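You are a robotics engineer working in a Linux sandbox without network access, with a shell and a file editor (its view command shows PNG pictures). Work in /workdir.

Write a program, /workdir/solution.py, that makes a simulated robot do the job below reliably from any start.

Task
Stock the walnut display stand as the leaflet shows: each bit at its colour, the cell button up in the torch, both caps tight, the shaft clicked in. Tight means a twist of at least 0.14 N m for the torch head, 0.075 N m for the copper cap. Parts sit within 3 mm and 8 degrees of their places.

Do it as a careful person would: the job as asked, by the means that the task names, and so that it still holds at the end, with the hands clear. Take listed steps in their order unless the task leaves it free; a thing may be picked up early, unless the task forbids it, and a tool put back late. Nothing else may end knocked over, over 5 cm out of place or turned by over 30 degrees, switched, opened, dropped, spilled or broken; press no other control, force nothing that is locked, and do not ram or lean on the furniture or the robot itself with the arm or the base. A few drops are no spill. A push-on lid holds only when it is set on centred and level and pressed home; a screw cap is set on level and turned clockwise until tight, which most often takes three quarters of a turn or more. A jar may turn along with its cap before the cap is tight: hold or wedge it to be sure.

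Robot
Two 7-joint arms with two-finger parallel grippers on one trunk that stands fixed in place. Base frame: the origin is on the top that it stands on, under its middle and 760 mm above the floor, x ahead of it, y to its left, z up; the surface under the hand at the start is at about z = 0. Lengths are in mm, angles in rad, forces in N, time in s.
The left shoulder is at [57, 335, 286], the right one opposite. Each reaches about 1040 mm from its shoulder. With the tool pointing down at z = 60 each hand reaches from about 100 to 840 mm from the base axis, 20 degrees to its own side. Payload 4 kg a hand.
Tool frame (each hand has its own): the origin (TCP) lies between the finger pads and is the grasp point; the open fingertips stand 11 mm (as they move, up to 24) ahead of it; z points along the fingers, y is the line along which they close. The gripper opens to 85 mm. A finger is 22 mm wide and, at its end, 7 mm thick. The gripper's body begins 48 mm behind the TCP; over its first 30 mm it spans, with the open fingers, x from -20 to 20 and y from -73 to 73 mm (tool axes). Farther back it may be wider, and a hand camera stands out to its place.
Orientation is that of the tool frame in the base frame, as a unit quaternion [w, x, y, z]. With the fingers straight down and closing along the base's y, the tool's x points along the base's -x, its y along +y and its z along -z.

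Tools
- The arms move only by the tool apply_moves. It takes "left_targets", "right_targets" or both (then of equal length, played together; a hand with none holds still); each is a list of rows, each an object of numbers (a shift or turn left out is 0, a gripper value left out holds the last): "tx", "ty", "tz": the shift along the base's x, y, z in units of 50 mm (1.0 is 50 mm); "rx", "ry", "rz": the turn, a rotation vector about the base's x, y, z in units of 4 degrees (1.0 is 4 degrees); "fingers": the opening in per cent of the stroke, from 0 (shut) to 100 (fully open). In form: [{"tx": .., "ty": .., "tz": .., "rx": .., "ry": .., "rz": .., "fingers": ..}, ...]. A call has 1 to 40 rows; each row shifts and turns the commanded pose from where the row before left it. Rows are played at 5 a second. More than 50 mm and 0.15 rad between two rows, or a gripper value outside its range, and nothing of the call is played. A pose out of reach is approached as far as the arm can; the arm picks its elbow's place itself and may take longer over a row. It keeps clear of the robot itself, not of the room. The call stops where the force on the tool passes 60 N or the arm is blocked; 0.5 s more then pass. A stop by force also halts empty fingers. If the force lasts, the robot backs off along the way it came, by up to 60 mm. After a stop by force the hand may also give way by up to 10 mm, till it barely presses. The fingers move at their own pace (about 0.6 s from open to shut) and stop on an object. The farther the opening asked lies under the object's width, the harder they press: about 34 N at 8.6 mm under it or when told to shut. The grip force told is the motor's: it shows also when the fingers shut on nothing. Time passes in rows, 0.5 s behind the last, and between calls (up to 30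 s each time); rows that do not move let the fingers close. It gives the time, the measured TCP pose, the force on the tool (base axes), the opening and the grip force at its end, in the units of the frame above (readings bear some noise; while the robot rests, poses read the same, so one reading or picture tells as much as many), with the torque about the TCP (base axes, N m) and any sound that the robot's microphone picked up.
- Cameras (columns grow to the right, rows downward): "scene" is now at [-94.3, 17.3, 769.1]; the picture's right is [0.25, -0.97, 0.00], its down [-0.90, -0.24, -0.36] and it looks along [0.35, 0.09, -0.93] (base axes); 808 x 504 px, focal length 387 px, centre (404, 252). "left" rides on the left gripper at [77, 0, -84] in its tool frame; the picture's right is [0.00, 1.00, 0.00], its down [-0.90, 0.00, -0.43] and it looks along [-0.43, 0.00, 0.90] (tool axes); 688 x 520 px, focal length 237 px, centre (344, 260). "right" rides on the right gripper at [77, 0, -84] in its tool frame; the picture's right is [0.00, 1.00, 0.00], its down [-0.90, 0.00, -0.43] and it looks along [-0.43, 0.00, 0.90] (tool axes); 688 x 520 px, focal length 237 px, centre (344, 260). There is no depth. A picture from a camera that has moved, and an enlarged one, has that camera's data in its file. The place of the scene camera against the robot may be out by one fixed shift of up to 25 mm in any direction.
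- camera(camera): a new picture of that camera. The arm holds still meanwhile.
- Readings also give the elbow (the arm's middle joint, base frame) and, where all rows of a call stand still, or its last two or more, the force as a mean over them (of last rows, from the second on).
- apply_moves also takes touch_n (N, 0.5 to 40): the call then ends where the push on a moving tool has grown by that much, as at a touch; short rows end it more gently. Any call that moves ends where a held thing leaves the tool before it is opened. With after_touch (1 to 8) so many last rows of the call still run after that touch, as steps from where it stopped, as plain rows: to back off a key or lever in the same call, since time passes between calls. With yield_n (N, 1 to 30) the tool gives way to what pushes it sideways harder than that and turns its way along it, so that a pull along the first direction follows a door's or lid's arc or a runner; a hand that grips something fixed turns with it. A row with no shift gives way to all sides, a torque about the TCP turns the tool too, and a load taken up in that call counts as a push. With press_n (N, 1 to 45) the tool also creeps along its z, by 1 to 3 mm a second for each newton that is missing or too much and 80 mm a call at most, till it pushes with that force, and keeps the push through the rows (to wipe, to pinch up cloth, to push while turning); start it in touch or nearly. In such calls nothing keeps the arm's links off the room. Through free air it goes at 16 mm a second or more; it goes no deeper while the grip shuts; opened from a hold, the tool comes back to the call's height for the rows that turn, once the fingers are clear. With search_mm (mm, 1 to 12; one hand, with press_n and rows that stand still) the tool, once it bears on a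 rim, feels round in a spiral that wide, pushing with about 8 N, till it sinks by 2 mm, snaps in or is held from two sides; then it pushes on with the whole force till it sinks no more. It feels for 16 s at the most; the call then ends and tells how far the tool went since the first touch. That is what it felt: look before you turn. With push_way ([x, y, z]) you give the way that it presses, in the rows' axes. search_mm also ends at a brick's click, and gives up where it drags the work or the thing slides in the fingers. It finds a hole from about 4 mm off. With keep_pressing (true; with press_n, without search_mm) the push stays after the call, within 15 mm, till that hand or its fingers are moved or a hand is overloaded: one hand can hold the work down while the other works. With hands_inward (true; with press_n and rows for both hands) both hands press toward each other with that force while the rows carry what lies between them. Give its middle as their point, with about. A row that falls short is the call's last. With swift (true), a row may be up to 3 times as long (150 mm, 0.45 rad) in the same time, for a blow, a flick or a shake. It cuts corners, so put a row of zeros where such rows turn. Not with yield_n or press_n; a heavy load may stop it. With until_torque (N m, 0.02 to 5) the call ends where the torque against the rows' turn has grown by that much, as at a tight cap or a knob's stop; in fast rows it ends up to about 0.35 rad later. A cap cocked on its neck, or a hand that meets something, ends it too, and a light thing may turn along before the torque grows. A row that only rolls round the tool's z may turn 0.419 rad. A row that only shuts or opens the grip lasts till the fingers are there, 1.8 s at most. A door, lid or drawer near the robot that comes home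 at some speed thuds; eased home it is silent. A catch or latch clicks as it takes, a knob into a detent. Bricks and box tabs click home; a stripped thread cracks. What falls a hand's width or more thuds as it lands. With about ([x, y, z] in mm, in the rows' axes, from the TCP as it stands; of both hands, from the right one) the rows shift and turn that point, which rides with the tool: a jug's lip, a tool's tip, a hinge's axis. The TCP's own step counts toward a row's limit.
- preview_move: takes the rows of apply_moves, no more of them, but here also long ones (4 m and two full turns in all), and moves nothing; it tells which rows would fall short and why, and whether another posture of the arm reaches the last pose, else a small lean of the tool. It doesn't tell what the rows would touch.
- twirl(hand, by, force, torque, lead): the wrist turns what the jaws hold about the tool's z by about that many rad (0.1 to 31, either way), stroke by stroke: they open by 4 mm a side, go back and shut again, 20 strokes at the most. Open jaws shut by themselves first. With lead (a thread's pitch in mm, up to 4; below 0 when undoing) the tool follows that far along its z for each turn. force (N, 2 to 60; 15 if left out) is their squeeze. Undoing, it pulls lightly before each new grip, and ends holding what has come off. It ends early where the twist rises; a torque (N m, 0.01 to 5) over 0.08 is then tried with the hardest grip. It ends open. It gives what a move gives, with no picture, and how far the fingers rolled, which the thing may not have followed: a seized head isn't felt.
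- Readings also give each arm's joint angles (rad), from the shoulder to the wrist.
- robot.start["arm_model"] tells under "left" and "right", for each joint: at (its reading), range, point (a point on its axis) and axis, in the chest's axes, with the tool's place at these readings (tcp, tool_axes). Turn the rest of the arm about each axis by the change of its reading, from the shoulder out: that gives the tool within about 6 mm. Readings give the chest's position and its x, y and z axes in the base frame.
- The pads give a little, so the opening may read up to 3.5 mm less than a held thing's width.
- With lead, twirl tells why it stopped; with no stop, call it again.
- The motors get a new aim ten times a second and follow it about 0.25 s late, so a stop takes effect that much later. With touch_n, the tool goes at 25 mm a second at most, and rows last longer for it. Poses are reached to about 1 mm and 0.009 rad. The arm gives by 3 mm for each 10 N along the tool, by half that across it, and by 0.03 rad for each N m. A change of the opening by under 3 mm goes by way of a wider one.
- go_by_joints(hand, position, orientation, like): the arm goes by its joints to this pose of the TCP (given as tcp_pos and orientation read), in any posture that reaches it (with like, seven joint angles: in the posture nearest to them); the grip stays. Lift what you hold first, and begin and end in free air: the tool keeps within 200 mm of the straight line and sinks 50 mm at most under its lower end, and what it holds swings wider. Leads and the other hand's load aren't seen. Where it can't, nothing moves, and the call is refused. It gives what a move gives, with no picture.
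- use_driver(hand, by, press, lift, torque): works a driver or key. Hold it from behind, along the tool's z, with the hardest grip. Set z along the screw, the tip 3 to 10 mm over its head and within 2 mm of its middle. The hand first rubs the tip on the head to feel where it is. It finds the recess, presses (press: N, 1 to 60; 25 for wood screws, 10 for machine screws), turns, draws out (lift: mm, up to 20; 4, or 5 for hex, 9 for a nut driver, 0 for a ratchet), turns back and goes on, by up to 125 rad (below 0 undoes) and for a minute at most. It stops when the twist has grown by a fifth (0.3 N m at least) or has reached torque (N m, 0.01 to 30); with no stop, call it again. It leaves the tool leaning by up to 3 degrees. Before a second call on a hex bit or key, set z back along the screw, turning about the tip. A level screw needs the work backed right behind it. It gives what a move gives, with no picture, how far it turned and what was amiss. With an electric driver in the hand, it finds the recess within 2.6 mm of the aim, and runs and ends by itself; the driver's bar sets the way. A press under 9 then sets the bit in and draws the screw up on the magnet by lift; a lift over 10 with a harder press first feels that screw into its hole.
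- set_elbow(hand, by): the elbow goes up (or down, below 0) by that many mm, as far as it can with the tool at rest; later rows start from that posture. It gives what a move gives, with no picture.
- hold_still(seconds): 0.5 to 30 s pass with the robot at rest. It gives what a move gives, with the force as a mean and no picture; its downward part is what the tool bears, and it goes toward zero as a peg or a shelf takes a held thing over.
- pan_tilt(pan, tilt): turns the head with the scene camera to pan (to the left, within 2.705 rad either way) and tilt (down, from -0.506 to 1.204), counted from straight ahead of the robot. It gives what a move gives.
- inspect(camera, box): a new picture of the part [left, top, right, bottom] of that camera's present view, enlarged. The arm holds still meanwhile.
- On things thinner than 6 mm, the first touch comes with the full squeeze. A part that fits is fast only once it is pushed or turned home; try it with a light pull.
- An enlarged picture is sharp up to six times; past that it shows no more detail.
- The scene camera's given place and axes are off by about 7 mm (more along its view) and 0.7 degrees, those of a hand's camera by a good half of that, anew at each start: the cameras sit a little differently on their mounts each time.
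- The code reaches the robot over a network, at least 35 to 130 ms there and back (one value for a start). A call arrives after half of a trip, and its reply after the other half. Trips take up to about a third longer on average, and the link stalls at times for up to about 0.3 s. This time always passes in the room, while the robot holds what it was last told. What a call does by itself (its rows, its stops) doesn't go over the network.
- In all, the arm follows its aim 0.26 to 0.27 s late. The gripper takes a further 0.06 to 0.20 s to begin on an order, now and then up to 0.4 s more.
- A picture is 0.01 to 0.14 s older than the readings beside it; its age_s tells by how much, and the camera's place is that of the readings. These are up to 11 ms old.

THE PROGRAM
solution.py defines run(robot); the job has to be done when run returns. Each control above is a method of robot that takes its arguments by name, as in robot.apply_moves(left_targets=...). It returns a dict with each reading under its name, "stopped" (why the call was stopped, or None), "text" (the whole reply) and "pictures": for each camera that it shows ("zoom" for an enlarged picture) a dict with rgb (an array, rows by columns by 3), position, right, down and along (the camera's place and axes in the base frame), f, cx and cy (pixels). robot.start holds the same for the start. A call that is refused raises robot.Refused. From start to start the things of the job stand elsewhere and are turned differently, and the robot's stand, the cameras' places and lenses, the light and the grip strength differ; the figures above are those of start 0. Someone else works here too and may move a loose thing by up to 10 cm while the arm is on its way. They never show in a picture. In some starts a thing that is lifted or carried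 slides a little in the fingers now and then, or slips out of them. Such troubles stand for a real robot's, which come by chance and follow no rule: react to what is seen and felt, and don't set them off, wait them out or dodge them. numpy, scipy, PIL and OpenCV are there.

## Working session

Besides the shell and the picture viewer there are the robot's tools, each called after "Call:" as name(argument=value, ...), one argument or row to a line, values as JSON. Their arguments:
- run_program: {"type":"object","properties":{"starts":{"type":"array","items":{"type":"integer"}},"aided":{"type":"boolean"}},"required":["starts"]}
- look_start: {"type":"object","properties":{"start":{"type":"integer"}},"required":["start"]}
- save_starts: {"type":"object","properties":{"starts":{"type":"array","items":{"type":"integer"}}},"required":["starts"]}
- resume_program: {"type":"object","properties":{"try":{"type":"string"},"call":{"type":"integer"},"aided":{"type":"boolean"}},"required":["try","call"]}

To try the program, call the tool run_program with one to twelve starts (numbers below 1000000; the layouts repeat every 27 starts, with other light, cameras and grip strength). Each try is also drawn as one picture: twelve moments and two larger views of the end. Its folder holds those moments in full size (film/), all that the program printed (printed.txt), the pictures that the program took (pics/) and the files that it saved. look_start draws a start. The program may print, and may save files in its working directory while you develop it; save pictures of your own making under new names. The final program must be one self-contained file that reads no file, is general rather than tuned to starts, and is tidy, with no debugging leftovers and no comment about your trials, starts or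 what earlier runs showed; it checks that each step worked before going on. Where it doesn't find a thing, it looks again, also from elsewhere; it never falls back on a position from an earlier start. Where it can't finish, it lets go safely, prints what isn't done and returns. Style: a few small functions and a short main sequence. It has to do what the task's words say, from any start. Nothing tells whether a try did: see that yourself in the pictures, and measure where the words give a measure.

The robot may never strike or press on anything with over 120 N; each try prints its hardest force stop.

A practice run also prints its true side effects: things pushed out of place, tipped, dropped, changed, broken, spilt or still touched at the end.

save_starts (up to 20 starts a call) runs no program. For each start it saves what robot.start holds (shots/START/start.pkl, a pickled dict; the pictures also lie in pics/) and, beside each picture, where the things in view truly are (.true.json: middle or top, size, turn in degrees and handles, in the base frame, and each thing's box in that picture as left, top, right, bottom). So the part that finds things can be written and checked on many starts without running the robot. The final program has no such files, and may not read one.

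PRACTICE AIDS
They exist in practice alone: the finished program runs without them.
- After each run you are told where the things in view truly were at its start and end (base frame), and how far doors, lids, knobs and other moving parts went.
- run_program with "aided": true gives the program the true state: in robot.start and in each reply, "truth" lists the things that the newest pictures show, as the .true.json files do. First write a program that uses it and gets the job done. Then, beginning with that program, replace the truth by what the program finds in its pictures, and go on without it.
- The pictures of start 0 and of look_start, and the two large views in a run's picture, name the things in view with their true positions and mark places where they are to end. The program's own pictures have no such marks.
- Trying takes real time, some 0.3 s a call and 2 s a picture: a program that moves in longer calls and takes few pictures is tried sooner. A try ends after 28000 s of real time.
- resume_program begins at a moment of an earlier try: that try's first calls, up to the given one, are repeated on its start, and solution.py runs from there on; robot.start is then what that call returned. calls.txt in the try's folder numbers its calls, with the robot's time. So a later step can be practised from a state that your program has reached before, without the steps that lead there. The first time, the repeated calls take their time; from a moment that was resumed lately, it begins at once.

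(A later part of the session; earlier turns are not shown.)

```bash
cd /workdir/dev; cat src/e_job.py
```

```text
# ---------------------------------------------------------------- what is where

TOURS = [[(340, 190), (450, 400), (210, 330)],      # x and sideways distance of the hands for overviews
         [(330, 480), (480, 250), (230, 110)]]
SURE = 0.3                                          # support that counts as seeing a thing


class Bench:
    """All that is known about the hands and the things on the table."""

    def __init__(self, robot):
        self.hands = [Hand(robot, "right"), Hand(robot, "left")]
        self.stand, *self.trays = make_boards()
        self.leaflet = make_leaflet()
        self.parts = make_parts(self.stand, *self.trays)
        self.clutter = None                         # while the table is yet to be looked over
        self.first_views, self.first_solids = [], []
        self.failures, self.done = [], []
        self.homes = {}                             # where trays stood before they were drawn aside
        for part in self.parts[4:]:
            part.parent, part.local = part.tray, pose(*part.nest)

    def things(self):
        """The things whose place is known."""
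        def is_known(thing):
            return not isinstance(thing, Thing) or thing.local is not None and is_known(thing.parent)

        return [thing for thing in [self.stand, *self.trays, self.leaflet, *self.parts] if is_known(thing)]

    def riders(self, board):
        return [part for part in self.parts if part.parent is board and part.local is not None]

    def obstacles(self, but=None):
        resting = [thing for thing in self.things() if thing is not but and not isinstance(thing.parent, Hand)]
        return Obstacles(solids_of(resting), np.full(GROUND.shape[:2], 125) if self.clutter is None else self.clutter)

    def lose(self, thing, news="is not where it was"):
        if isinstance(thing, Part) and thing in self.things():
            thing.last = thing.middle
        thing.parent = thing.local = self.clutter = None
        raise Mishap(f"the {thing.name} {news}")

    def screen(self):
        """The leaflet's solids, which hide what is behind them."""
        return [] if self.leaflet.local is None else solids_of([self.leaflet])

    def bad_luck(self, hand, tool):
        """The cost of poses like those in or over which the hand has failed before."""
        return sum(cost for other, failed, cost in self.failures if other is hand
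                   and norm((tool - failed)[:2, 3]) < 25 and norm((tool - failed)[:3, :3]) < 0.55)


def park(bench, hand):
    if not hand.parked:
        travel(bench, hand, hand.parking)
        hand.parked = True


def make_room(bench, hand):
    """Parks the other hand."""
    park(bench, next(other for other in bench.hands if other is not hand))


def tour(bench, stations):
    """Takes both hands from station to station high over the table; gives each hand as it arrives."""
    for x, y in stations:
        for hand in sorted(bench.hands, key=lambda hand: hand.sign * hand.measured[1, 3]):
            target = pose(x, y * hand.sign, 390) @ DOWN
            if hand.is_contorted():
                hand.move(raised(hand.aim, max(390 - hand.aim[2, 3], 0)))
                hand.by_joints(target)
            travel(bench, hand, target, 85)
        yield from bench.hands


def overviews(bench, stations):
    return [hand.picture((145, 0, 543, 301)) for hand in tour(bench, stations)]


def enlargements(bench, stations, points):
    """For each point, enlarged pictures of it from those stations that have it in plain view."""
    views = [[] for _ in points]
    for hand in tour(bench, stations) if points else ():
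        taken, eye = [], hand.pose @ hand.lens.pose
        for point, own in zip(points, views):
            x, y, z = apply(inv(eye), point)
            sightline = np.linspace(point, eye[:3, 3], 50)
            is_clear = np.all(floor_under(sightline, bench.screen() + TRUNK) < sightline[:, 2])
            if is_clear and abs(x) < z and -z < y < 0.25 * z and len(own) < 5:
                view = next((view for view in taken if view.shows(point, 160)), None) or hand.look(point, 110)
                taken.append(view)
                own.append(view)
    return views


def close_views(bench, hand):
    """Pictures of the stand from three places, with the wrist turned three ways."""
    x, y = bench.stand.pose[:2, 3]
    make_room(bench, hand)
    views = []
    for wrist, aside in ((2.1, -40), (0, 0), (-2.1, 40), (-1, 0), (1, 40)):
        tools = [pose(max(x, 215), y + aside * hand.sign, 175, yaw) @ pose(30) @ DOWN for yaw in range(0, 360, 10)]
        tool = min(tools, key=lambda tool: abs(posture(hand.sign, tool)[6] - wrist))
        if len(views) < 3 and hand.can_reach(tool):
            travel(bench, hand, tool)
            views.append(hand.picture((165, 40, 523, 311)))
    return views


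def calibrate(bench, views):
    """Learns how each camera sits on its hand from pictures of the stand; tells whether that worked."""
    stand = bench.stand
    if not any(find_board([view], stand, lift=10) > 1.3 * SURE for view in views):
        return False
    rough, matches = raised(stand.pose, -stand.pose[2, 3]), []
    yaws = np.arctan2(rough[1, 0], rough[0, 0]) / DEG + np.arange(-6, 7, 3)
    for view in views + [view for hand in bench.hands for view in close_views(bench, hand)]:
        if find_board([view], stand, yaws=yaws, lift=10) > SURE and norm((stand.pose - rough)[:2, 3]) < 30:
            matches.append(Match(view, stand, [], 3))
    stand.local = rough
    views = [match.view for match in matches]
    if len(views) < 6:
        return False
    unknowns = [(stand, rigid(rough[:3, 3]), (20, 20, 0, 0, 0, 5))]
    unknowns += [(hand.lens, LENS, (5, 5, 5, 0.5, 0.5, 0.5)) for hand in bench.hands]
    adjust([(view, stand) for view in views], unknowns, [], (15, 3, 2, 1.5, 1), matches)
    if min(support([view], [stand], []) for view in views) > 0.8 * SURE:
        return True
    for hand in bench.hands:
        hand.lens.local = LENS
    return False


def find_boards(bench, views):
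    """Confirms or finds the stand, the trays and the leaflet; those not seen become unknown."""
    taken = []
    for board in [bench.stand, *bench.trays, bench.leaflet]:
        riders = bench.riders(board)
        yaws = range(-110, -69, 2) if board is bench.leaflet else range(0, 360, 3)
        score = 0 if board.local is None else slide(views, board, riders, (4, 2), 5, riders) + 0.08
        if score < 1.3 * SURE:
            score, board.local = max((score, board.local), (find_board(views, board, riders, taken, yaws), board.local),
                                     key=lambda fit: fit[0])
        if score < 0.75 * SURE:
            board.local = None
        else:
            taken.append(board)
    for hand in bench.hands if bench.leaflet in taken else ():
        sheet = [apply(bench.leaflet.pose, bench.leaflet.holes[0])]
        paper = np.vstack([view.rgb[view.mask(sheet, -5)] for view in views if view.lens is hand.lens])
        if len(paper) > 2000:
            white = np.percentile(paper, 60, axis=0)
            hand.lens.gains = white.mean() / white


def cues_for(bench, part, views, earlier):
    """Marks in the overviews what has changed since earlier ones, or else what may be the part by its looks."""
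    parts = [thing for thing in bench.things() if isinstance(thing, Part)]
    ignored, cues = solids_of(parts) + bench.screen(), []
    holes = [apply(board.pose, hole) for board in bench.things() if board not in parts for hole in board.holes]
    stand = solids_of({bench.stand} & set(bench.things()))
    for view, before in itertools.zip_longest(views, earlier):
        if before:
            small = [hole for hole in holes if np.ptp(hole, axis=0).max() < 36]
            cues.append(cue(view, novelty(view, before, bench.first_solids), ignored + small))
        elif part.colour:
            cues.append(cue(view, without_long_patches(view, likeness(view, part.colour), part), ignored + stand))
        else:
            cues.append(cue(view, without_long_patches(view, novelty(view), part), ignored + holes))
    return cues


def settle(bench, part):
    """Notes what a part that was found stands in, or that it lies flat if it all but does."""
    for parent, place in part.places(bench.things()):
        off = inv(parent.pose @ place) @ part.pose
        is_there = norm((apply(off, part.centre) - part.centre) / [3, 3, 6]) < 1 and off[2, 2] > 0.98
        if is_there and (part.turns > 1 or part.faces == 24 or off[0, 0] > 0.99):
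            part.parent, part.local = parent, place
            return
    up = grip_frames(part)[0][:3, 2]
    is_level = part.faces == 2 and abs(part.pose[2, part.size.argmax()]) < 4 * DEG  # its roll is hard to tell
    if up @ part.pose[2, :3] > np.cos((30 if is_level else 4) * DEG):
        middle = rigid(part.middle)
        flat = middle @ rigid(turn=np.cross(part.pose[:3, :3] @ up, [0, 0, 1])) @ inv(middle) @ part.pose
        lowest = apply(flat, part.corners)[:, 2].min()
        floor = min((0, 19, 32), key=lambda z: abs(z - lowest))
        if abs(floor - lowest) < 3.2:
            part.local = raised(flat, floor - lowest)


def leads_for(bench, part, views, cues):
    """The places that deserve a closer look for a part."""
    others = bench.things()
    spots = sightings(cues, part, others)
    for parent, place in part.places(others) if bench.first_views else ():
        part.parent, part.local = parent, place
        if support(views, [part], others) > 0.7 * SURE:
            spots = [part.middle] + [spot for spot in spots if norm(spot - part.middle) > 25]
    part.parent = part.local = None
    return spots


def is_mistaken(bench, part, views):
    """Whether what was taken for a lost part is something else, which the first pictures show there too."""
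    if part.parent or nearness(part, part.middle) > 0.99 or floor_under(part.middle[None], bench.first_solids):
        return False
    then, now = (support(some, [part], bench.things()) for some in (bench.first_views, views))
    return then > max(0.65 * now, 0.1)


def search(bench, parts, views, earlier, stations, least):
    """Looks closely at the places where the overviews suggest each part; the clearest finds come first."""
    leads, finds, others = [], [], bench.things()
    for part in parts:
        cues = cues_for(bench, part, views, earlier)
        if not bench.first_views and part.tray in others:
            part.parent, part.local = part.tray, pose(*part.nest)
            if outline_scores(cues, part, part.pose[None, :3, :3], part.middle[None], 1.5)[0] > 0.32:
                continue
            part.parent = part.local = None
        leads += [(part, cues, spot) for spot in leads_for(bench, part, views, cues)]
    for (part, cues, spot), close in zip(leads, enlargements(bench, stations, [spot for *_, spot in leads])):
        if len(close) > 1:
            finds.append((examine(cues, close, part, spot, others) * nearness(part, spot), part, part.pose))
            part.local = None
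    for score, part, where in sorted(finds, key=lambda find: -find[0]):
        gaps = [norm(other.middle - apply(where, part.centre)) for other in parts if other.local is not None]
        if score > least and part.local is None and min(gaps, default=99) > 18:
            part.put(None, where)
            settle(bench, part)
            if is_mistaken(bench, part, views):
                part.local = None


def survey(bench, wanted, views=None):
    """Looks over the table, from further stations too, till the boards and the parts wanted are found."""
    bench.clutter = None
    views, stations = views or overviews(bench, TOURS[0]), TOURS[0]
    for attempt in range(0 if bench.first_views else 1, 3):
        if attempt == 2:
            views, stations = views + overviews(bench, TOURS[1]), TOURS[0] + TOURS[1]
        find_boards(bench, views)
        search(bench, [part for part in wanted if part.local is None], views,
               bench.first_views * (attempt != 1), stations[::-1], (0.36, 0.46, 0.36)[attempt])
        missing = [thing.name for thing in [bench.stand, *bench.trays, bench.leaflet, *wanted] if thing.local is None]
        if not missing:
            break
        print("Not seen so far:", ", ".join(missing))
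    bench.clutter = map_clutter(views, bench.things(), bench.screen())


def get_bearings(bench):
    """Calibrates the cameras and finds everything, keeping the first pictures to compare later ones with."""
    for _ in range(3):
        views = overviews(bench, TOURS[0])
        if calibrate(bench, views):
            survey(bench, bench.parts[:4], views)
            bench.first_views = views
            bench.first_solids = solids_of(thing for thing in bench.things() if isinstance(thing, Part))
            return
    raise Mishap("the stand cannot be made out")


def sight(bench, view, thing, least=SURE):
    """Refines the place of a thing from a close picture; tells whether it is there."""
    before, others = thing.local, bench.things()
    if isinstance(thing, Part):
        score = refit([view], thing, others, 2 if thing.parent else 7)
    else:
        score = slide([view], thing, others, (4, 2, 1), 4, bench.riders(thing) if thing in bench.trays else ())
    if score < SURE:
        thing.local = before
    return score >= least


def look_down(bench, point):
    """A close picture of a point from above."""
    def cost(tool):
        return (strain(hand, tool) + obstacles.crowding(tool, 85) + norm(tool[:3, 3] - point) / 10
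                + abs(posture(hand.sign, tool)[6] - hand.reading("joint angles")[6]))

    hand, obstacles = bench.hands[int(point[1] > 0)], bench.obstacles()
    make_room(bench, hand)
    travel(bench, hand, min((pose(point[0] + ahead, point[1], z, yaw) @ DOWN for ahead in (0, 100)
                             for z in (170, 240, 310) for yaw in range(0, 360, 30)), key=cost), 85)
    return hand.look(point, 100)


def reconsider(bench, view, part):
    """Checks in a close picture which way up and round a part is."""
    before = part.parent, part.local
    part.put(None, part.pose)
    if refit_loose(view, part, bench.things()) > 1.3 * SURE:
        settle(bench, part)
    else:
        part.parent, part.local = before


def match_bits(bench, rail):
    """Gives each bit the hole in the rail whose dot has its colour."""
    view = look_down(bench, rail.middle)
    check_place(bench, view, rail)
    reconsider(bench, view, rail)
    if rail.parent is not rail.holder:
        raise Mishap("the bit rail is the wrong way round")
    dots = np.array([dot_colour(view, rail, x) for x, _ in RAIL_HOLES])
    bits = [part for part in bench.parts if part.holder is rail]
    view = look_down(bench, apply(rail.tray.pose, (0, -3, 30)))
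    if not sight(bench, view, rail.tray):
        bench.lose(rail.tray)
    bands = [side_colour(view, bit) for bit in bits]
    seen = [support([view], [bit], bench.things()) for bit in bits]
    misfit = np.abs(np.subtract.outer(dots, bands)) - np.outer(1 - np.abs(dots), seen)
< truncated 58 characters > bits]
    for bit, dot, k in zip(bits, dots, linear_sum_assignment(misfit)[1]):
        bit.nest, bit.parent, bit.local = places[k]
        bit.colour = (np.angle(dot) / DEG, 20, 0.2) if abs(dot) > 0.5 else None


# ---------------------------------------------------------------- the steps

def hover_over(tool, opening):
    """A pose above a grasp from which the camera sees the part and the fingers are clear of it."""
    lowest = apply(tool, hand_points(round(opening)))[:, 2].min()
    return raised(tool, max(70, 100 - lowest))


def check_place(bench, view, part):
    """Refines the place of a part, or of what it rides on, from a close picture."""
    if part.parent and not sight(bench, view, part.parent):
        bench.lose(part.parent)
    parent, local, score = part.parent, part.local, support([view], [part], bench.things())
    if parent is None or score < 1.3 * SURE:
        found = refit([view], part, bench.things(), 7) if parent else refit_loose(view, part, bench.things())
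        if parent and (found < score + 0.08 or local[2, 3] < 10):   # what stands in a hole cannot shift
            part.local, found = local, max(score, found - 0.08)
        if found < 0.9 * SURE:
            bench.lose(part)
    if part.name == "compass" and part.pose[2, 2] > 0.9:
        part.local = part.local @ pose(yaw=needle_turn(view, part))


def draw_aside(bench, tray, hand, start, end):
    """Presses lightly on a tray with the fingertips and takes it along."""
    make_room(bench, hand)
    travel(bench, hand, hover_over(start, 0), 0)
    if not hand.move(start, 5, touch_n=4) and hand.move(raised(start, -10), 1.5, touch_n=4):
        hand.move(raised(hand.aim, -3))
        hand.move(end @ inv(start) @ hand.aim, 2.5, touch_n=15)
    hand.move(hover_over(hand.aim, 0), 15)
    bench.failures.append((hand, start, 20))
    bench.lose(tray, "had to be drawn aside")


def set_free(bench, part):
    """Makes room round a part that the fingers cannot get at: moves a tray a little, or else the part."""
    planner = Planner(bench, part)
    for tray in bench.trays:
        stroke = tray in bench.things() and planner.drag(tray)
        if stroke:
            draw_aside(bench, tray, *stroke)
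    hand, start, end = planner.shove() or bench.lose(part, "is where no hand can get at it")
    make_room(bench, hand)
    travel(bench, hand, hover_over(start, 0), 0)
    hand.move(start, 5, touch_n=4) or hand.move(end, 5, touch_n=3)
    hand.move(hover_over(hand.aim, 0), 15)
    bench.failures.append((hand, start, 20))
    bench.lose(part, "had to be pushed clear")


def approach(bench, part):
    """Plans, hovers over the part and looks, till the picture bears out the plan."""
    for _ in range(5):
        plan = plan_move(bench, part) or set_free(bench, part)
        hand, assumed, span = plan.hand, part.pose, plan.grip.span
        tool = assumed @ plan.grip.tool
        spare = bench.obstacles().clearance(apply(hover_over(tool, span), hand_points(round(span + GAP))))
        travel(bench, hand, hover_over(tool, span), span + GAP + 2 * max(spare, 0))
        if "fall short" in hand.preview(path(hand.aim, raised(tool, -6))):
            bench.failures.append((hand, tool, 10))
            continue
        check_place(bench, hand.look(part.middle, 110 if part.parent else 25 + part.size.max() / 2), part)
        moved = inv(assumed) @ part.pose
        if norm(moved[:3, 3]) < 5 and norm(turn_of(moved)[:2 if part.faces == part.turns == 24 else 3]) < 10 * DEG:
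            return plan
    raise Mishap(f"the {part.name} cannot be got at")


def pick(bench, part, plan):
    """Lowers the fingers round the part, feeling for anything in the way, shuts them and lifts."""
    hand, above, tool, span = plan.hand, plan.hand.aim, part.pose @ plan.grip.tool, plan.grip.span
    heights, tips = part.heights, apply(tool, hand_points(round(span)))[:, 2].min()
    thin = tips < heights.min() + 1.3
    touched = (hand.play(path(hand.aim, raised(tool, heights.max() + 8 - tips), 5), span + GAP, touch_n=6)
               or hand.move(raised(tool, -1.5 * thin), 2.5 if thin else 5, touch_n=2.5 if thin else 4))
    leeway = 1.8 if touched else max((heights.max() - tips) / 4, 2.6)
    blocked = hand.pose[2, 3] - tool[2, 3] > leeway or not hand.is_at(tool)
    off = (inv(tool) @ hand.pose)[:3, 3] * [0.7, 0, 0.7]
    if not blocked:
        hand.grip(0)
    if blocked or not -4.5 < hand.opening - span < 3.5:
        hand.grip(span + GAP + 4)
        hand.move(raised(hand.aim, above[2, 3] - hand.aim[2, 3]), 15)
        alike = itertools.product(bench.hands, (-25, 0, 25, 155, 180, 205)) if blocked else [(hand, 0)]
        bench.failures += [(either, tool @ pose(yaw=yaw), 4) for either, yaw in alike]
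        bench.lose(part, "was missed by the fingers")
    part.parent, part.local = hand, inv(plan.grip.tool @ rigid(off))
    hand.load, hand.hold, hand.span, hand.heard = part, part.local, hand.opening, ""
    hand.move(raised(hand.aim, 20), 7)


def take_aim(bench, hand, goal, slid=None):
    """Looks at the load and the goal together; gives the tool's pose that puts the one in the other.

    slid is how much farther down than thought the load hangs, if a touch on the goal's rim has told that.
    """
    part, is_first = hand.load, slid is None
    mouth = apply(goal.pose, part.centre)
    mouth[2] = apply(goal.pose, part.corners)[:, 2].min() + goal.depth
    view = hand.look(mouth + [0, 0, 18], 100) if is_first else hand.look(mouth + [0, 0, 8], 50)
    if goal.parent and unit(view.eye[:3, 3] - mouth)[2] > 0.5:
        board = goal.parent.parent or goal.parent
        if is_first and not sight(bench, view, board):
            bench.lose(board)
        if goal.parent is not board:
            sight(bench, view, goal.parent)
    if not is_first and abs(slid) > 2:
        part.put(hand, raised(part.pose, -slid))
    fit_roll(view, part, bench.things(), is_first)
    if not is_first:
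        fit_swing(view, part, bench.things())
    return goal.pose @ inv(part.local)


def is_caught(hand, lift, reach):
    """Whether the load is in its hole or on its thread: lifted off any rim, it is then still held from the side."""
    lifted = raised(hand.aim, lift)
    hand.move(lifted)
    held = hand.move(lifted @ pose(y=reach), reach / 3, touch_n=3)
    hand.move(lifted)
    return bool(held)


def press_home(hand, goal, tool, floor):
    """Presses on with a slender load; tells whether it is in, by feel if the tool stays high above its floor."""
    if 1.2 < hand.pose[2, 3] - tool[2, 3] < goal.depth - 1.4:
        hand.move(raised(tool, -3.5), 2.5, touch_n=10)
    if hand.pose[2, 3] - floor < goal.depth / 3:
        return True
    if not is_caught(hand, 2, 4.5):
        return False
    hand.move(raised(hand.aim, -6), 2, touch_n=8)
    return True


def press_flat(hand, _goal, tool, floor):
    """The same for a wide load, which may tip on the rim: it is slid to either end of its hole between pushes."""
    along, met = unit(np.cross(tool[:3, 1], [0, 0, 1])), []
    overhang = (hand.load.middle - hand.pose[:3, 3]) @ along
    for shift in np.sign(overhang) * np.array([0, -4, 4, -4]):
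        if shift:
            hand.move(raised(hand.aim, 1.5))
            met.append(hand.move(rigid(shift * along) @ raised(tool, hand.aim[2, 3] - tool[2, 3]), 1, touch_n=3))
        if hand.pose[2, 3] - floor > 1.2:
            hand.move(raised(hand.aim, floor - 4 - hand.aim[2, 3]), 2.5, touch_n=8)
        if hand.pose[2, 3] - floor < 1.2 and (abs(overhang) < 25 or shift * overhang < 0):  # a far end is not felt
            return True
    return all(met[1:])


def click_in(hand, goal):
    hand.move(raised(hand.aim, -8 - goal.depth), 2.5, touch_n=22)
    return "snap" in hand.heard or "click" in hand.heard


def insert(bench, hand, goal, tool):
    """Lowers the load into its goal. Where it lands on the rim, looks, lifts a little and aims again."""
    part = hand.load
    press = press_flat if part.size[0] > 40 else press_home
    for aside in 0, 0, 0, 1.3, -1.3, 1.2j, -1.2j, 2.6, -2.6, 3.9, -3.9:  # mostly along the camera's view
        aside *= complex(*unit(((tool @ LENS)[:3, 3] - part.middle)[:2]))
        aimed = pose(aside.real, aside.imag) @ tool
        inside = raised(aimed, max(goal.depth - 3, -2.5))
        if not hand.move(raised(aimed, goal.depth + 3), 5, touch_n=5):
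            hand.play(path(hand.aim, inside, 1.2) + path(inside, raised(aimed, -2.5 if goal.drop else -7), 2.5),
                      touch_n=5)
        short = hand.pose[2, 3] - tool[2, 3]
        floor = min(tool[2, 3], (goal.pose @ inv(hand.hold))[2, 3])   # whether the load has slid or not
        if press(hand, goal, aimed, floor):
            return click_in(hand, goal) if part.clicks and goal.parent is part.holder else True
        tool = take_aim(bench, hand, goal, short - goal.depth)
    return False


def set_on(bench, hand, goal, tool):
    """Lowers a cap on its neck. Where it lands on the rim, rubs it lightly round till the thread catches."""
    turns = np.arange(32)
    spiral = np.minimum(1 + turns / 8, 4.5) * np.exp(0.9j * turns)
    for attempt in range(4):
        hand.move(raised(tool, goal.depth + 3), 5, touch_n=5) or hand.move(raised(tool, -7), 1.2, touch_n=4)
        short = hand.pose[2, 3] - tool[2, 3]
        if attempt:
            pressed = raised(hand.aim, -1.2)
            hand.play([pose(spot.real, spot.imag) @ pressed for spot in spiral] + [pressed])
        if is_caught(hand, 5.5, 6):
            return bool(hand.move(raised(tool, -7), 2, touch_n=4))
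        tool = take_aim(bench, hand, goal, short - goal.depth)
    return False


def set_down(_bench, hand, goal, tool):
    """Lowers the load till it touches the table."""
    lowest = raised(tool, min((goal.pose @ inv(hand.hold) - tool)[2, 3], 0) - 7)
    hand.move(raised(tool, 3), 5, touch_n=5) or hand.move(lowest, 1.5, touch_n=5)
    return hand.pose[2, 3] - tool[2, 3] < 5


def let_go(hand):
    """Opens the fingers and draws the hand back."""
    hand.load = None
    hand.grip(hand.span + GAP + 1)
    hand.move(hover_over(hand.aim, hand.span), 15)


def put(bench, hand, goal):
    """Carries the load to a goal, puts it in and lets go."""
    part = hand.load
    lower = set_on if part.torque and goal.parent is part.holder else insert if goal.depth > 1 else set_down
    for _ in range(2):
        travel(bench, hand, raised(goal.pose @ inv(part.local), goal.depth + SLIDE))
        if lower(bench, hand, goal, take_aim(bench, hand, goal)):
            part.parent, part.local = goal.parent, goal.local
            let_go(hand)
            return
        hand.move(raised(hand.aim, 10), 10)
    bench.failures.append((hand, hand.aim, 4))
    raise Mishap(f"the {part.name} does not go in")


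def put_back(bench, hand, origin):
    """Returns the load to where it came from, or else lowers it till it touches something and lets go."""
    part = hand.load
    try:
        put(bench, hand, origin)
    except Mishap:
        if hand.load:
            hand.move(raised(hand.aim, -hand.aim[2, 3]), 5, touch_n=4)
            let_go(hand)
        bench.lose(part, "could not be put back")


def confirm(bench, hand, part):
    """Looks, if need be from two heights, whether a part that was let go is where it should be."""
    for least in 1.1 * SURE, 0.9 * SURE:
        view = hand.look(part.middle, 70)
        if tally([view], [part], bench.things())[1] < 40 or sight(bench, view, part, least):
            return
        hand.move(raised(hand.aim, 50))
    bench.lose(part)


def carry(bench, part):
    """Takes a part one move nearer to its seat; if that fails, back to where it was."""
    plan = approach(bench, part)
    sunk = solids_of([part.parent])[0][:, 2].max() - part.heights.min() if part.parent else 0
    origin = Goal(part.parent, part.local, sunk)
    pick(bench, part, plan)
    try:
        put(bench, plan.hand, plan.goal)
    except Mishap:
        if plan.hand.load:
            put_back(bench, plan.hand, origin)
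        raise
    if part.parent:
        confirm(bench, plan.hand, part)


def screw(bench, part):
    """Turns a cap that sits on its neck clockwise till it is tight."""
    obstacles, (span, _, length) = bench.obstacles(but=part), part.size
    grip = pose(z=part.holds[0] + 1) @ DOWN @ pose(z=-fingertip(span))

    def cost(hand, yaw):
        sweep = [part.pose @ pose(yaw=yaw - back) @ grip for back in range(0, 136, 45)]
        wrist = hand.sign * posture(hand.sign, sweep[0])[6]
        return (4 * hand.parked + abs(wrist + 1) + bench.bad_luck(hand, sweep[0])
                + sum(strain(hand, tool) + obstacles.crowding(tool, span + GAP) for tool in sweep))

    hand, yaw = min(itertools.product(bench.hands, range(0, 360, 20)), key=lambda way: cost(*way))
    tool = part.pose @ pose(yaw=yaw) @ grip
    make_room(bench, hand)
    travel(bench, hand, hover_over(tool, span), span + GAP + 4)
    hand.move(raised(tool, length), 20)
    reason = hand.move(tool, 5, touch_n=4)
    for _ in range(4):
        reason = reason or hand.call("twirl", hand=hand.side, by=24, force=15, torque=part.torque, lead=1.5)
    sunk = tool[2, 3] - hand.measured[2, 3]
    hand.grip(span + GAP + 4)
    hand.move(hover_over(hand.aim, span), 15)
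    if "torque asked for" not in (reason or ""):
        bench.failures.append((hand, tool, 4))
        bench.lose(part, "is not tight")
    part.local = raised(part.local, -np.clip(sunk, 0, 4))
    confirm(bench, hand, part)


def stock(bench, part):
    """Gets one part into its place, looking afresh after each mishap."""
    for _ in range(12):
        try:
            if bench.clutter is None or part not in bench.things():
                survey(bench, [part])
                if part in bench.things() and part.parent is None:
                    reconsider(bench, look_down(bench, part.middle), part)
            if not {part, bench.stand} <= set(bench.things()):
                return
            if part.parent is not part.holder:
                carry(bench, part)
            if part.parent is part.holder:
                if part.torque:
                    screw(bench, part)
                if part.name == "bit rail" and part.tray in bench.things():
                    match_bits(bench, part)
                bench.done.append(part)
                return
        except Mishap as mishap:
            print(f"{part.name}: {mishap}")


def run(robot):
    bench = Bench(robot)
    try:
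        get_bearings(bench)
        for part in bench.parts:
            if part.holder is bench.stand or part.holder in bench.done:
                stock(bench, part)
    except Mishap as mishap:
        print(mishap)
    for hand in bench.hands:
        with contextlib.suppress(Mishap):
            park(bench, hand)
    undone = [part.name for part in bench.parts if part not in bench.done]
    print("Not done: " + ", ".join(undone) if undone else "The stand is stocked.")
```

```bash
cd /workdir/dev; ./lk 041_start191 0 999 '\|examine\|leads_for' | grep -i "head\|VETO" | head -50; echo ------; ./lk 041_start199 0 999 '\|drag\|draw' | grep -i "draw\|drag\|push" | head -30; echo -----;  ./lk 041_start203 0 999 '\|examine\|leads_for' | grep -i "handle\|VETO" | head -40
```

```text
238 ===== torch head
240 plan_move torch head right cost 4.8 pick(275.9,-155.5,51.6 z>-135 t165.0 r0) put(169.7,144.0,111.0 z>-126 t165.0 r0) span 30.0 to torch barrel drop 0
243 PRINT torch head: the torch head is not where it was
255 leads_for torch head [[206, -150, 19], [205, -260, 16]]
266 examine torch head 0.32 sup 0.26 views 3 (191.1,-150.1,20.7 z>2 t94.3 r95)
266 examine torch head 0.32 sup 0.29 views 2 (203.9,-246.0,17.0 z>-90 t89.6 r-46)
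266 PRINT Not seen so far: torch head
266 leads_for torch head [[609, -266, 21], [592, -276, 55]]
274 examine torch head 0.29 sup 0.28 views 2 (616.5,-263.2,8.8 z>-152 t33.3 r-9)
274 examine torch head 0.31 sup 0.35 views 2 (586.1,-282.2,67.2 z>36 t149.4 r109)
274 PRINT Not seen so far: torch head
290 leads_for torch head [[206, -149, 18]]
309 examine torch head 0.31 sup 0.31 views 5 (203.7,-138.6,13.6 z>-89 t72.9 r-178)
309 PRINT Not seen so far: torch head
------
154 PRINT copper capsule: the beige tray had to be drawn aside
180 PRINT copper capsule: the beige tray had to be drawn aside
206 PRINT copper capsule: the beige tray had to be drawn aside
235 PRINT copper capsule: the beige tray had to be drawn aside
261 PRINT copper capsule: the beige tray had to be drawn aside
292 PRINT copper capsule: the beige tray had to be drawn aside
318 PRINT copper capsule: the beige tray had to be drawn aside
341 PRINT copper capsule: the copper capsule had to be pushed clear
-----
36 leads_for driver handle [[462, 278, 39], [260, -386, 12]]
54 examine driver handle 0.57 sup 0.64 views 3 (462.4,277.4,2.3 y20.4 t0.3) TRUE off [0.12 0.46 1.81] tilt 0 yaw 82.0
54 examine driver handle 0.39 sup 0.27 views 3 (283.8,-386.2,11.4 z>-178 t89.6 r92) TRUE off [-216.66 -664.29 -27.3 ] tilt 0 yaw 82.0
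54 settle driver handle None (462.1,277.5,0.0 y20.4 t0.0) TRUE off [ 0.12 0.46 -0.5 ] tilt 0 yaw 82.0
71 ===== driver handle
74 plan_move driver handle left cost 3.1 pick(462.1,277.5,53.1 y-99.6 t180.0) put(278.3,23.7,63.1 y94.5 t180.0) span 21.0 to stand drop 0
83 PRINT driver handle: the driver handle slipped out of the fingers
95 leads_for driver handle [[279, 76, 84]]
105 examine driver handle 0.32 sup 0.24 views 4 (279.5,77.8,122.7 y2.3 t175.5) TRUE off [ -0.83 -0.24 -35.68] tilt 0 yaw -60.0
105 PRINT Not seen so far: driver handle
105 leads_for driver handle [[284, 72, 83], [261, -386, 18]]
118 examine driver handle 0.43 sup 0.36 views 4 (278.3,79.4,122.3 y0.0 t179.7) TRUE off [ 0.36 -0.76 -36.17] tilt 0 yaw -60.0
118 examine driver handle 0.39 sup 0.27 views 3 (285.2,-385.0,10.8 z>-179 t80.6 r1) TRUE off [ -30.8 -465.49 -102.9 ] tilt 0 yaw -60.0
118 PRINT Not seen so far: driver handle
137 leads_for driver handle [[279, 81, 70]]
156 examine driver handle 0.44 sup 0.34 views 5 (278.2,79.9,122.1 y0.8 t179.8) TRUE off [ 0.11 -0.1 -36.43] tilt 0 yaw -60.0
156 settle driver handle None (278.2,79.9,122.1 y0.8 t179.8) TRUE off [ 0.11 -0.1 -36.43] tilt 0 yaw -60.0
163 plan_move driver handle left cost 39.3 pick(285.4,92.9,92.8 z>-119 t134.9 r-0) put(164.6,372.0,27.1 z>120 t135.0 r-180) span 21.0 to None drop 0
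166 PRINT driver handle: the driver handle is not where it was
178 leads_for driver handle [[280, 77, 83]]
188 examine driver handle 0.38 sup 0.32 views 4 (278.5,78.7,122.8 y-0.4 t178.0) TRUE off [ 0.09 -0.05 -35.63] tilt 0 yaw -60.0
188 settle driver handle None (278.5,78.7,122.8 y-0.4 t178.0) TRUE off [ 0.09 -0.05 -35.63] tilt 0 yaw -60.0
195 plan_move driver handle left cost 36.5 pick(285.8,92.5,94.0 z>-122 t136.3 r-2) put(155.4,443.0,27.1 z>-60 t135.0 r-180) span 21.0 to None drop 0
212 plan_move driver handle left cost 13.8 pick(171.8,414.6,25.1 z>120 t125.0 r-180) put(267.7,16.9,72.1 z>34 t145.0 r0) span 21.0 to stand drop 0
220 plan_move driver handle left cost 13.6 pick(162.2,425.6,22.1 z>122 t115.0 r-180) put(273.4,13.8,65.4 z>64 t155.0 r0) span 24.2 to stand drop 0
225 plan_move driver handle left cost 13.9 pick(161.9,425.7,22.1 z>122 t115.0 r-180) put(273.4,13.8,72.4 z>64 t155.0 r0) span 24.2 to stand drop 0
249 insert driver handle True off [ 0.91 -0.67 2.43] depth 22
255 PRINT driver handle: the driver handle is not where it was
267 leads_for driver handle [[298, 43, 43]]
277 examine driver handle 0.51 sup 0.57 views 4 (280.3,10.2,41.1 z>62 t89.5 r-90) TRUE off [ 1.15 0.37 -1.59] tilt 90 yaw -27.0
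277 settle driver handle None (280.3,10.2,42.5 z>62 t90.0 r-90) TRUE off [ 1.15 0.37 -0.5 ] tilt 90 yaw -27.0
280 settle driver handle None (280.1,10.6,42.5 z>62 t90.0 r-90) TRUE off [ 0.96 0.7 -0.5 ] tilt 90 yaw -27.0
282 plan_move driver handle left cost 23.6 pick(298.0,44.7,48.0 y-27.6 t180.0) put(150.0,-145.0,16.0 y-0.0 t180.0) span 77.0 to None drop 0
298 plan_move driver handle right cost 12.9 pick(150.0,-129.8,26.7 z>-90 t135.0 r-0) put(287.7,10.7,63.7 z>124 t135.0 r180) span 24.2 to stand drop 0
310 insert driver handle True off [0.24 0.39 2.48] depth 22
413 plan_move extension shaft left cost 3.0 pick(314.2,186.0,69.4 z>180 t165.0 r180) put(283.5,24.3,137.9 z>-176 t165.0 r180) span 12.0 to driver handle drop 0
```

```bash
cd /workdir/dev; cat src/d_plan.py | sed -n 150,282p; cat hook.py | head -120
```

```text
                continue
            wrist = posture(hand.sign, pick)[6]
            cost += self.cost_at(hand, pick, grip.span) + 0.2 * abs(wrist - hand.reading("joint angles")[6])
            for goal, end in zip(itertools.compress(goals, fitting), ends[fitting] @ grip.tool):
                rolled = 1 - goal.pose[2, :3] @ grip.up
                total = cost + goal.cost + 12 * (rolled > 0.01) + 10 * rolled
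                if total < least:
                    total += self.cost_at(hand, end, grip.span)
                if total < least:
                    total += 0.2 * abs(wrist - posture(hand.sign, end)[6]) + self.blindness(end, goal)
                if total < least:
                    best, least = Plan(hand, grip, goal, total), total
        return best

    def seats(self):
        """The seat in each way round; failing that, the part may be let go once it is a third in."""
        part = self.part
        ways = [(part.depth, part.drop, 0)] + [(part.depth / 3, part.drop + part.depth * 2 / 3, 8)] * (part.depth > 5)
        return [Goal(part.holder, pose(*part.seat) @ pose(yaw=360 * k / part.turns), *way)
                for way in ways for k in range(part.turns)]

    def rests(self):
        """Poses in which the part could be set down on bare table, or back in its nest."""
        part, room = self.part, self.obstacles.room()
        frames = [frame for frame in grip_frames(part)[:4] if np.ptp(part.corners @ frame[:3, 1]) < WIDEST]
        ups = [frame[:3, axis] * side for frame in frames[:1 if abs(part.pose[2, 2]) > 0.75 else 2]
               for axis, side in ((2, 1), (0, 1), (0, -1))]
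        for up, spot in itertools.product(np.unique(np.round(ups, 5) + 0, axis=0), list(free_spots(room, part))):
            turn = rigid(turn=Rotation.align_vectors([[0, 0, 1]], [up])[0].as_rotvec()) @ rigid(-part.centre)
            corners = apply(turn, part.corners)
            lowest, height = corners[:, 2].min(), np.ptp(corners[:, 2])
            slender = height / min(cv2.minAreaRect(corners[corners[:, 2] < lowest + height / 2, :2].astype("f"))[1])
            for yaw in range(0, 360, 30) if slender < 8.3 and part.upset(up) <= part.upset(part.pose[2]) else ():
                where = pose(*spot, yaw) @ raised(turn, -lowest)
                if map_value(room, apply(where, [*part.corners, part.centre])).min() > 9:
                    yield Goal(None, where, cost=slender ** 2 / 8)
        yield Goal(part.tray, pose(*part.nest), 19 - apply(pose(*part.nest), part.corners)[:, 2].min())

    def detours(self):
        """The rests in each way round, with the cost of going on from them to the seat."""
        part, origin, goals, seats = self.part, (self.part.parent, self.part.local), [], self.seats()
        for rest in list(self.rests()):
            part.parent, part.local = rest.parent, rest.local
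            onward = self.best(seats)
            cost = rest.cost + 4 + (onward.cost if onward else 40 + 20 * part.upset(part.pose[2]))
            goals += [Goal(rest.parent, rest.local @ pose(yaw=yaw), rest.depth, cost=cost)
                      for yaw in range(0, 360, 360 // min(part.faces, part.turns))]
        part.parent, part.local = origin
        return goals

    def stroke(self, way, length, asides=(0,), lifts=(0,)):
        """How shut fingertips best go along a way's x: the cost, the hand and its first and last pose."""
        options, hands = [], self.bench.hands
        for hand, yaw, lean, y, z in itertools.product(hands, range(0, 360, 90), (0, 25, -25), asides, lifts):
            tools = [way @ pose(x, y, z + abs(lean) / 5, yaw, lean) @ DOWN @ pose(z=-fingertip(0))
                     for x in np.linspace(0, length, 4)]
            cost = abs(y) + z + abs(lean) / 20
            for tool in tools:
                cost = cost if cost == np.inf else cost + self.cost_at(hand, tool, -GAP)
            options.append((cost, hand, tools[0], tools[-1]))
        return min(options, key=lambda option: option[0])

    def shove(self):
        """The stroke that pushes the part to where it has more room, if there is one."""
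        outline, z, ways = outline_of(self.part), max(self.part.heights.min(), 0) + 1.5, []
        room = np.minimum(self.obstacles.room(z), 40)
        for heading, length in itertools.product(range(0, 360, 10), (25, 50, 90, 140, 200)):
            way = pose(*self.part.middle[:2], z, heading)
            along, aside, _ = apply(inv(way), outline).T
            swept = np.array([map_value(room, outline + by * way[:3, 0]) for by in range(10, length + 1, 5)])
            inner = np.abs(aside) < max(np.ptp(aside) / 2 - 6, 1.5)
            if np.sum(swept[:, inner] == 0) < 4 and 70 < apply(way, [length, 0, 0])[0] < 520:
                grazes = np.sum(swept[:, map_value(room, outline) > 0] == 0)
                merit = (swept[-1].min() + swept[-1].mean()) / 2 - length / 15 - min(grazes, 20)
                ways.append((-merit, way @ pose(along[np.abs(aside) < 12].min() - 18), length + 8))
        strokes = (self.stroke(start, length, (0, 4, -4, 8, -8), (0, self.part.size.min() / 2 - 2))
                   for _, start, length in sorted(ways, key=lambda way: way[0])[:60])
        return next((stroke for cost, *stroke in strokes if cost < 60), None)

    def drag(self, tray):
        """The stroke over a tray that draws it away from the part, if it is close by and has room to go."""
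        block, rim, outline = footprints(solids_of([tray]))[0], outline_of(tray), outline_of(self.part)
        room, gaps, ways = self.obstacles.room(), distances(outline, block)[0], []
        if np.median(gaps) == 0 or gaps.min() > 30:
            return None
        for heading, length in itertools.product(range(0, 360, 15), (20, 30, DRAG)):
            way = pose(*block[:2], block[-1] + 5, heading)
            shift, home = length * way[:3, 0], self.bench.homes.setdefault(tray, way[:3, 3])
            gained, fresh = np.mean(distances(outline - shift, block)[0] - gaps), distances(rim + shift, block)[0] > 5
            if gained > 12 and norm(way[:3, 3] + shift - home) < DRAG + 1 and map_value(room, rim[fresh] + shift).all():
                ways += [(np.hypot(x - 20, 2 * y) / 20 - gained, way @ pose(x, y), length)
                         for x, y in itertools.product(range(-15, 46, 15), range(-45, 46, 15))]
        strokes = (self.stroke(start, length) for _, start, length in sorted(ways, key=lambda way: way[0]))
        return next((stroke for cost, *stroke in strokes if cost < 30), None)


def outline_of(thing):
    """Points round a thing as seen from above, on the table."""
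    hull = cv2.convexHull(np.vstack(solids_of([thing]))[:, :2].astype(np.float32))[:, 0]
    return dotted(sides_of([level(hull, 0)]), 2)[0]


def free_spots(room, part, count=6):
    """Bare places on the table, those at a handy distance from the robot first."""
    merit = np.minimum(room, 60) - np.abs(GROUND[..., 0] - 320) / 8 - norm(GROUND - part.middle, axis=2) / 30
    merit[(room < 25) | (np.abs(GROUND[..., 0] - 330) > 180) | (np.abs(GROUND[..., 1]) > 470)] = -np.inf
    while count and merit.max() > -np.inf:
        spot, count = GROUND[np.unravel_index(merit.argmax(), merit.shape)], count - 1
        merit[norm(GROUND - spot, axis=2) < 90] = -np.inf
        yield spot


def plan_move(bench, part):
    """The easiest move toward the seat whose two ends the robot says that it can reach, if there is one."""
    planner = Planner(bench, part)
    goals, detours = planner.seats(), None
    for _ in range(15):
        plan = planner.best(goals)
        if detours is None and (plan is None or plan.cost > 22):
            detours = planner.detours()
            goals += detours
            plan = planner.best(goals)
        if plan is None:
            break
        make_room(bench, plan.hand)
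        ends = (end @ plan.grip.tool for end in (part.pose, plan.goal.pose))
        beyond = next((tool for tool in ends if not plan.hand.can_reach(tool, plan.grip.span + GAP)), None)
        if beyond is None:
            return plan
        bench.failures.append((plan.hand, beyond, 100))
    return None




# ================================================================ development hook
import pickle as _pk, json as _json, os as _os, time as _time, traceback as _tb, io as _io
np.set_printoptions(suppress=True, linewidth=250, precision=2)
_CFG = {}
#CFG
_S = dict(n=0, clock=0, log=None, rec=[], bench=None, depth=0, truth={}, armed=None, dropped=set(), imgs={})
def _log(*a):
    if _S['log']: _print(f"[{_S['n']:3d} {_S['clock']:6.1f}]", *a, file=_S['log'], flush=True)
def _p(T):
    if T is None: return 'None'
    tilt = np.arccos(np.clip(T[2, 2], -1, 1)) / DEG
    if 10 < tilt < 170: return f"({T[0,3]:.1f},{T[1,3]:.1f},{T[2,3]:.1f} z>{np.arctan2(T[1,2],T[0,2])/DEG:.0f} t{tilt:.1f} r{np.arctan2(T[2,1],-T[2,0])/DEG:.0f})"
    return f"({T[0,3]:.1f},{T[1,3]:.1f},{T[2,3]:.1f} y{np.arctan2(-T[0,1],T[1,1])/DEG:.1f} t{tilt:.1f})"
def _tr(part):
    key = {'cell': 'purple cell', 'pen': 'pocket pen', 'pry bar': 'mini pry bar'}.get(part.name, part.name)
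    t = next((v for k, v in _S['truth'].items() if k.endswith(key)), None)
    if not t or part.local is None: return ''
    return f" TRUE off {part.middle - t['centre']} tilt {t['tilt']} yaw {t['yaw']}"
class _Rec:
    def __init__(s, robot): s._r = robot; s.start = robot.start; s.Refused = robot.Refused
    def __getattr__(s, name):
        def f(**kw):
            side = kw.get('hand') or kw.get('camera') or ('left' if 'left_targets' in kw else 'right')
            rows = kw.get(side + '_targets', [])
            if name == 'apply_moves' and _S['armed'] and len(rows) >= 4 and 'touch_n' not in kw:
                span, _S['armed'] = _S['armed'], None; k = int(_S['rng'].integers(1, len(rows) - 1))
                rows = [dict(r) for r in rows[:k + 2]]; rows[k]['fingers'] = min((span + 12) / .85, 100)
                _log('FORCED DROP'); f(**{side + '_targets': rows}); r = f(**{side + '_targets': [{'fingers': 0}]}); r['stopped'] = 'drop'; return r
            try: r = getattr(s._r, name)(**kw)
            except s.Refused as e:
                _log('REFUSED', name, str(e)[:300]); raise
            _S['n'] += 1; _S['clock'] = r.get('clock', _S['clock'])
            tr = r.get('truth')
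            for t in (tr.get('things', []) if isinstance(tr, dict) else tr or []): _S['truth'][t['name']] = t
            q = dict(r); q['pictures'] = {k: {**v, 'rgb': cv2.imencode('.png', np.asarray(v['rgb']))[1]} for k, v in r.get('pictures', {}).items()}
            if _S.get('recf'): _pk.dump((name, kw, q), _S['recf']); _S['recf'].flush()
            if name == 'preview_move':
                if 'short' in r['text']: _log('preview', r['text'][:420])
            elif name != 'inspect':
                extra = [l for l in r['text'].split('\n') if not l.startswith(('left_', 'right_', 'chest', 'head', 'clock', 'left j', 'right j', 'truth'))]
                _log('  ', side[0], name[:5], len(rows), {k: v for k, v in kw.items() if k in ('touch_n', 'press_n', 'search_mm', 'by', 'torque')} or '', r[side + '_tcp_pos'], 'F', r[side + '_ft_force'], 'o', r[side + '_opening'], 'j7', round(r[side + '_joint angles'][6], 1), ' | '.join(extra).split('; the commanded pose')[0].replace('the force on the tool changed by as much as was asked', 'TOUCH')[:330])
            return r
        return f
_QUIET = ('find_board', 'examine', 'slide', 'refit', 'fit_load', 'fit_roll')
def _wrap(name, show, before=None):
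    f = globals()[name]
    def g(*a, **k):
        if before: before(*a, **k)
        t = _time.process_time(); _S['depth'] += name in _QUIET
        try: r = f(*a, **k)
        finally: _S['depth'] -= name in _QUIET
        if _S['depth'] == 0 and show and (m := show(r, *a, **k)): _log(name, m, f'{_time.process_time()-t:.1f}s')
        return r
    g.__wrapped__ = f; globals()[name] = g
_wrap('find_board', lambda r, v, t, *a, **k: f'{t.name} {r:.2f} {_p(t.local)}')
_wrap('slide', lambda r, v, t, *a, **k: f'{t.name} {r:.2f} {_p(t.pose)}')
_wrap('refit', lambda r, v, t, *a, **k: f'{t.name} {r:.2f} {_p(t.pose)}{_tr(t)}')
_wrap('support', lambda r, v, t, *a, **k: f'{[x.name for x in t][:2]} {r:.2f}' if len(v) == 1 else None)
_wrap('fit_freely', None)
_wrap('examine', lambda r, c, v, t, s, o: f'{t.name} {r:.2f} sup {support(v,[t],o):.2f} views {len(v)} {_p(t.pose)}{_tr(t)}')
_wrap('settle', lambda r, b, t: f'{t.name} {t.parent and t.parent.name} {_p(t.pose)}{_tr(t)}')
_wrap('leads_for', lambda r, c, t, *a: f'{t.name} {np.round(r).astype(int).tolist()}')
_wrap('plan_move', lambda r, b, t: 'none' if r is None else f'{t.name} {r.hand.side} cost {r.cost:.1f} pick{_p(t.pose@r.grip.tool)} put{_p(r.goal.pose@r.grip.tool)} span {r.grip.span:.1f} to {r.goal.parent and r.goal.parent.name} drop {r.goal.drop:.0f}')
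_wrap('insert', lambda r, b, h, g, tool: f'{h.load.name} {r} off {(h.measured-tool)[:3,3]} depth {g.depth}')
_wrap('set_on', lambda r, b, h, g, tool: f'{h.load.name} {r} off {(h.measured-tool)[:3,3]}')
def _b4(v, p, *a): _S['was'] = p.pose
_wrap('fit_load', None)
_wrap("fit_swing", lambda r, v, p, o: f"{p.name} moved {v.tool[:3,:3].T@(p.pose-_S['was'])[:3,3]}" if np.abs(p.pose-_S['was']).max() > 1e-6 else None, _b4)
_wrap('take_aim', lambda r, *a: _p(r))
_wrap('match_bits', lambda r, b, _: [(p.name, p.nest[:2], p.colour and round(p.colour[0])) for p in b.parts[10:16]])
_wrap('calibrate', lambda r, b, v: f'{r} {_p(b.stand.local)} ' + ' '.join(f'{(inv(LENS)@h.lens.local)[:3,3]}{turn_of(inv(LENS)@h.lens.local)/DEG}' for h in b.hands))
def _arm(bench, hand, goal):
    k = bench.parts.index(hand.load)
    if k in _CFG.get('drop', ()) and k not in _S['dropped']: _S['dropped'].add(k); _S['armed'] = hand.span
_wrap('put', None, _arm)
def _snap(bench, part, title='====='):
    _log(title, part.name)
    if not _S.get('recf'): return
    class P(_pk.Pickler):
        def persistent_id(s, o):
            if isinstance(o, np.ndarray) and o.shape == (520, 688, 3):
                if id(o) not in _S['imgs']:
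                    _S['imgs'][id(o)] = (o, f"img{len(_S['imgs'])}.npy"); np.save('snap/' + _S['imgs'][id(o)][1], o.astype(np.float16))
                return _S['imgs'][id(o)][1]
            return 'robot' if isinstance(o, _Rec) else o.__name__ if isinstance(o, type) and o.__name__ in _CLS else None
    _os.makedirs('snap', exist_ok=True)
    with open(f"snap/{_S['n']}.pkl", 'wb') as f: P(f).dump((bench, bench.parts.index(part)))
_CLS = ('Bench', 'Hand', 'Thing', 'Part', 'Lens', 'View')
_wrap('stock', None, _snap)
_wrap('survey', None, lambda b, w, *a: _snap(b, w[0], '--- survey'))
def _load(path, robot):
    class U(_pk.Unpickler):
        def persistent_load(s, i): return robot if i == 'robot' else np.load(_os.path.dirname(path) + '/' + i).astype(np.float32) if i.endswith('.npy') else globals()[i]
    bench, k = U(open(path, 'rb')).load()
    for part, new in zip(bench.parts, make_parts(bench.stand, *bench.trays)):
        for key, value in vars(new).items():
            if key not in ('parent', 'local', 'tray', 'holder', 'nest', 'colour', 'last'): setattr(part, key, value)
    bench.homes = getattr(bench, 'homes', {})
    bench.leaflet.solids = make_leaflet().solids
    return bench, k
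_run, _print = run, print
def print(*a, **k):
    if 'file' in k: return _print(*a, **k)
    _log('PRINT', *a)
    if 'drop' in _CFG and 'slipped' in str(a[0]): return
    _print(f"{_S['clock']:.0f}s", *a); _S['bad'] = _S.get('bad', 0) + 1
    if _S['bad'] >= _CFG.get('maxbad', 99): raise RuntimeError('too many mishaps')
def run(robot):
    _S['log'] = open('log.txt', 'w'); _S['recf'] = open('rec.pkl', 'wb'); rr = _Rec(robot); t0 = _time.time()
    _pk.dump(('start', {}, dict(robot.start)), _S['recf'])
    _S['rng'] = np.random.default_rng(int(np.asarray(robot.start['pictures'].get('left', {'rgb': 0})['rgb']).sum()) + _CFG.get('seed', 0))
    if isinstance(_CFG.get('drop'), int): _CFG['drop'] = list(_S['rng'].choice(_CFG.get('among', 18), _CFG['drop'], replace=False))
    try:
        if robot.start['clock'] > 0:
            bench, k = _load(_CFG['snap'], rr); _S['n'] = int(_CFG['snap'].split('/')[-1][:-4])
            rr.start = dict(robot.start); rr.start['pictures'] = _pk.load(open('/workdir/shots/0/start.pkl', 'rb'))['pictures']
            todo = _CFG.get('only', range(k, 18))
        elif 'only' in _CFG:
```

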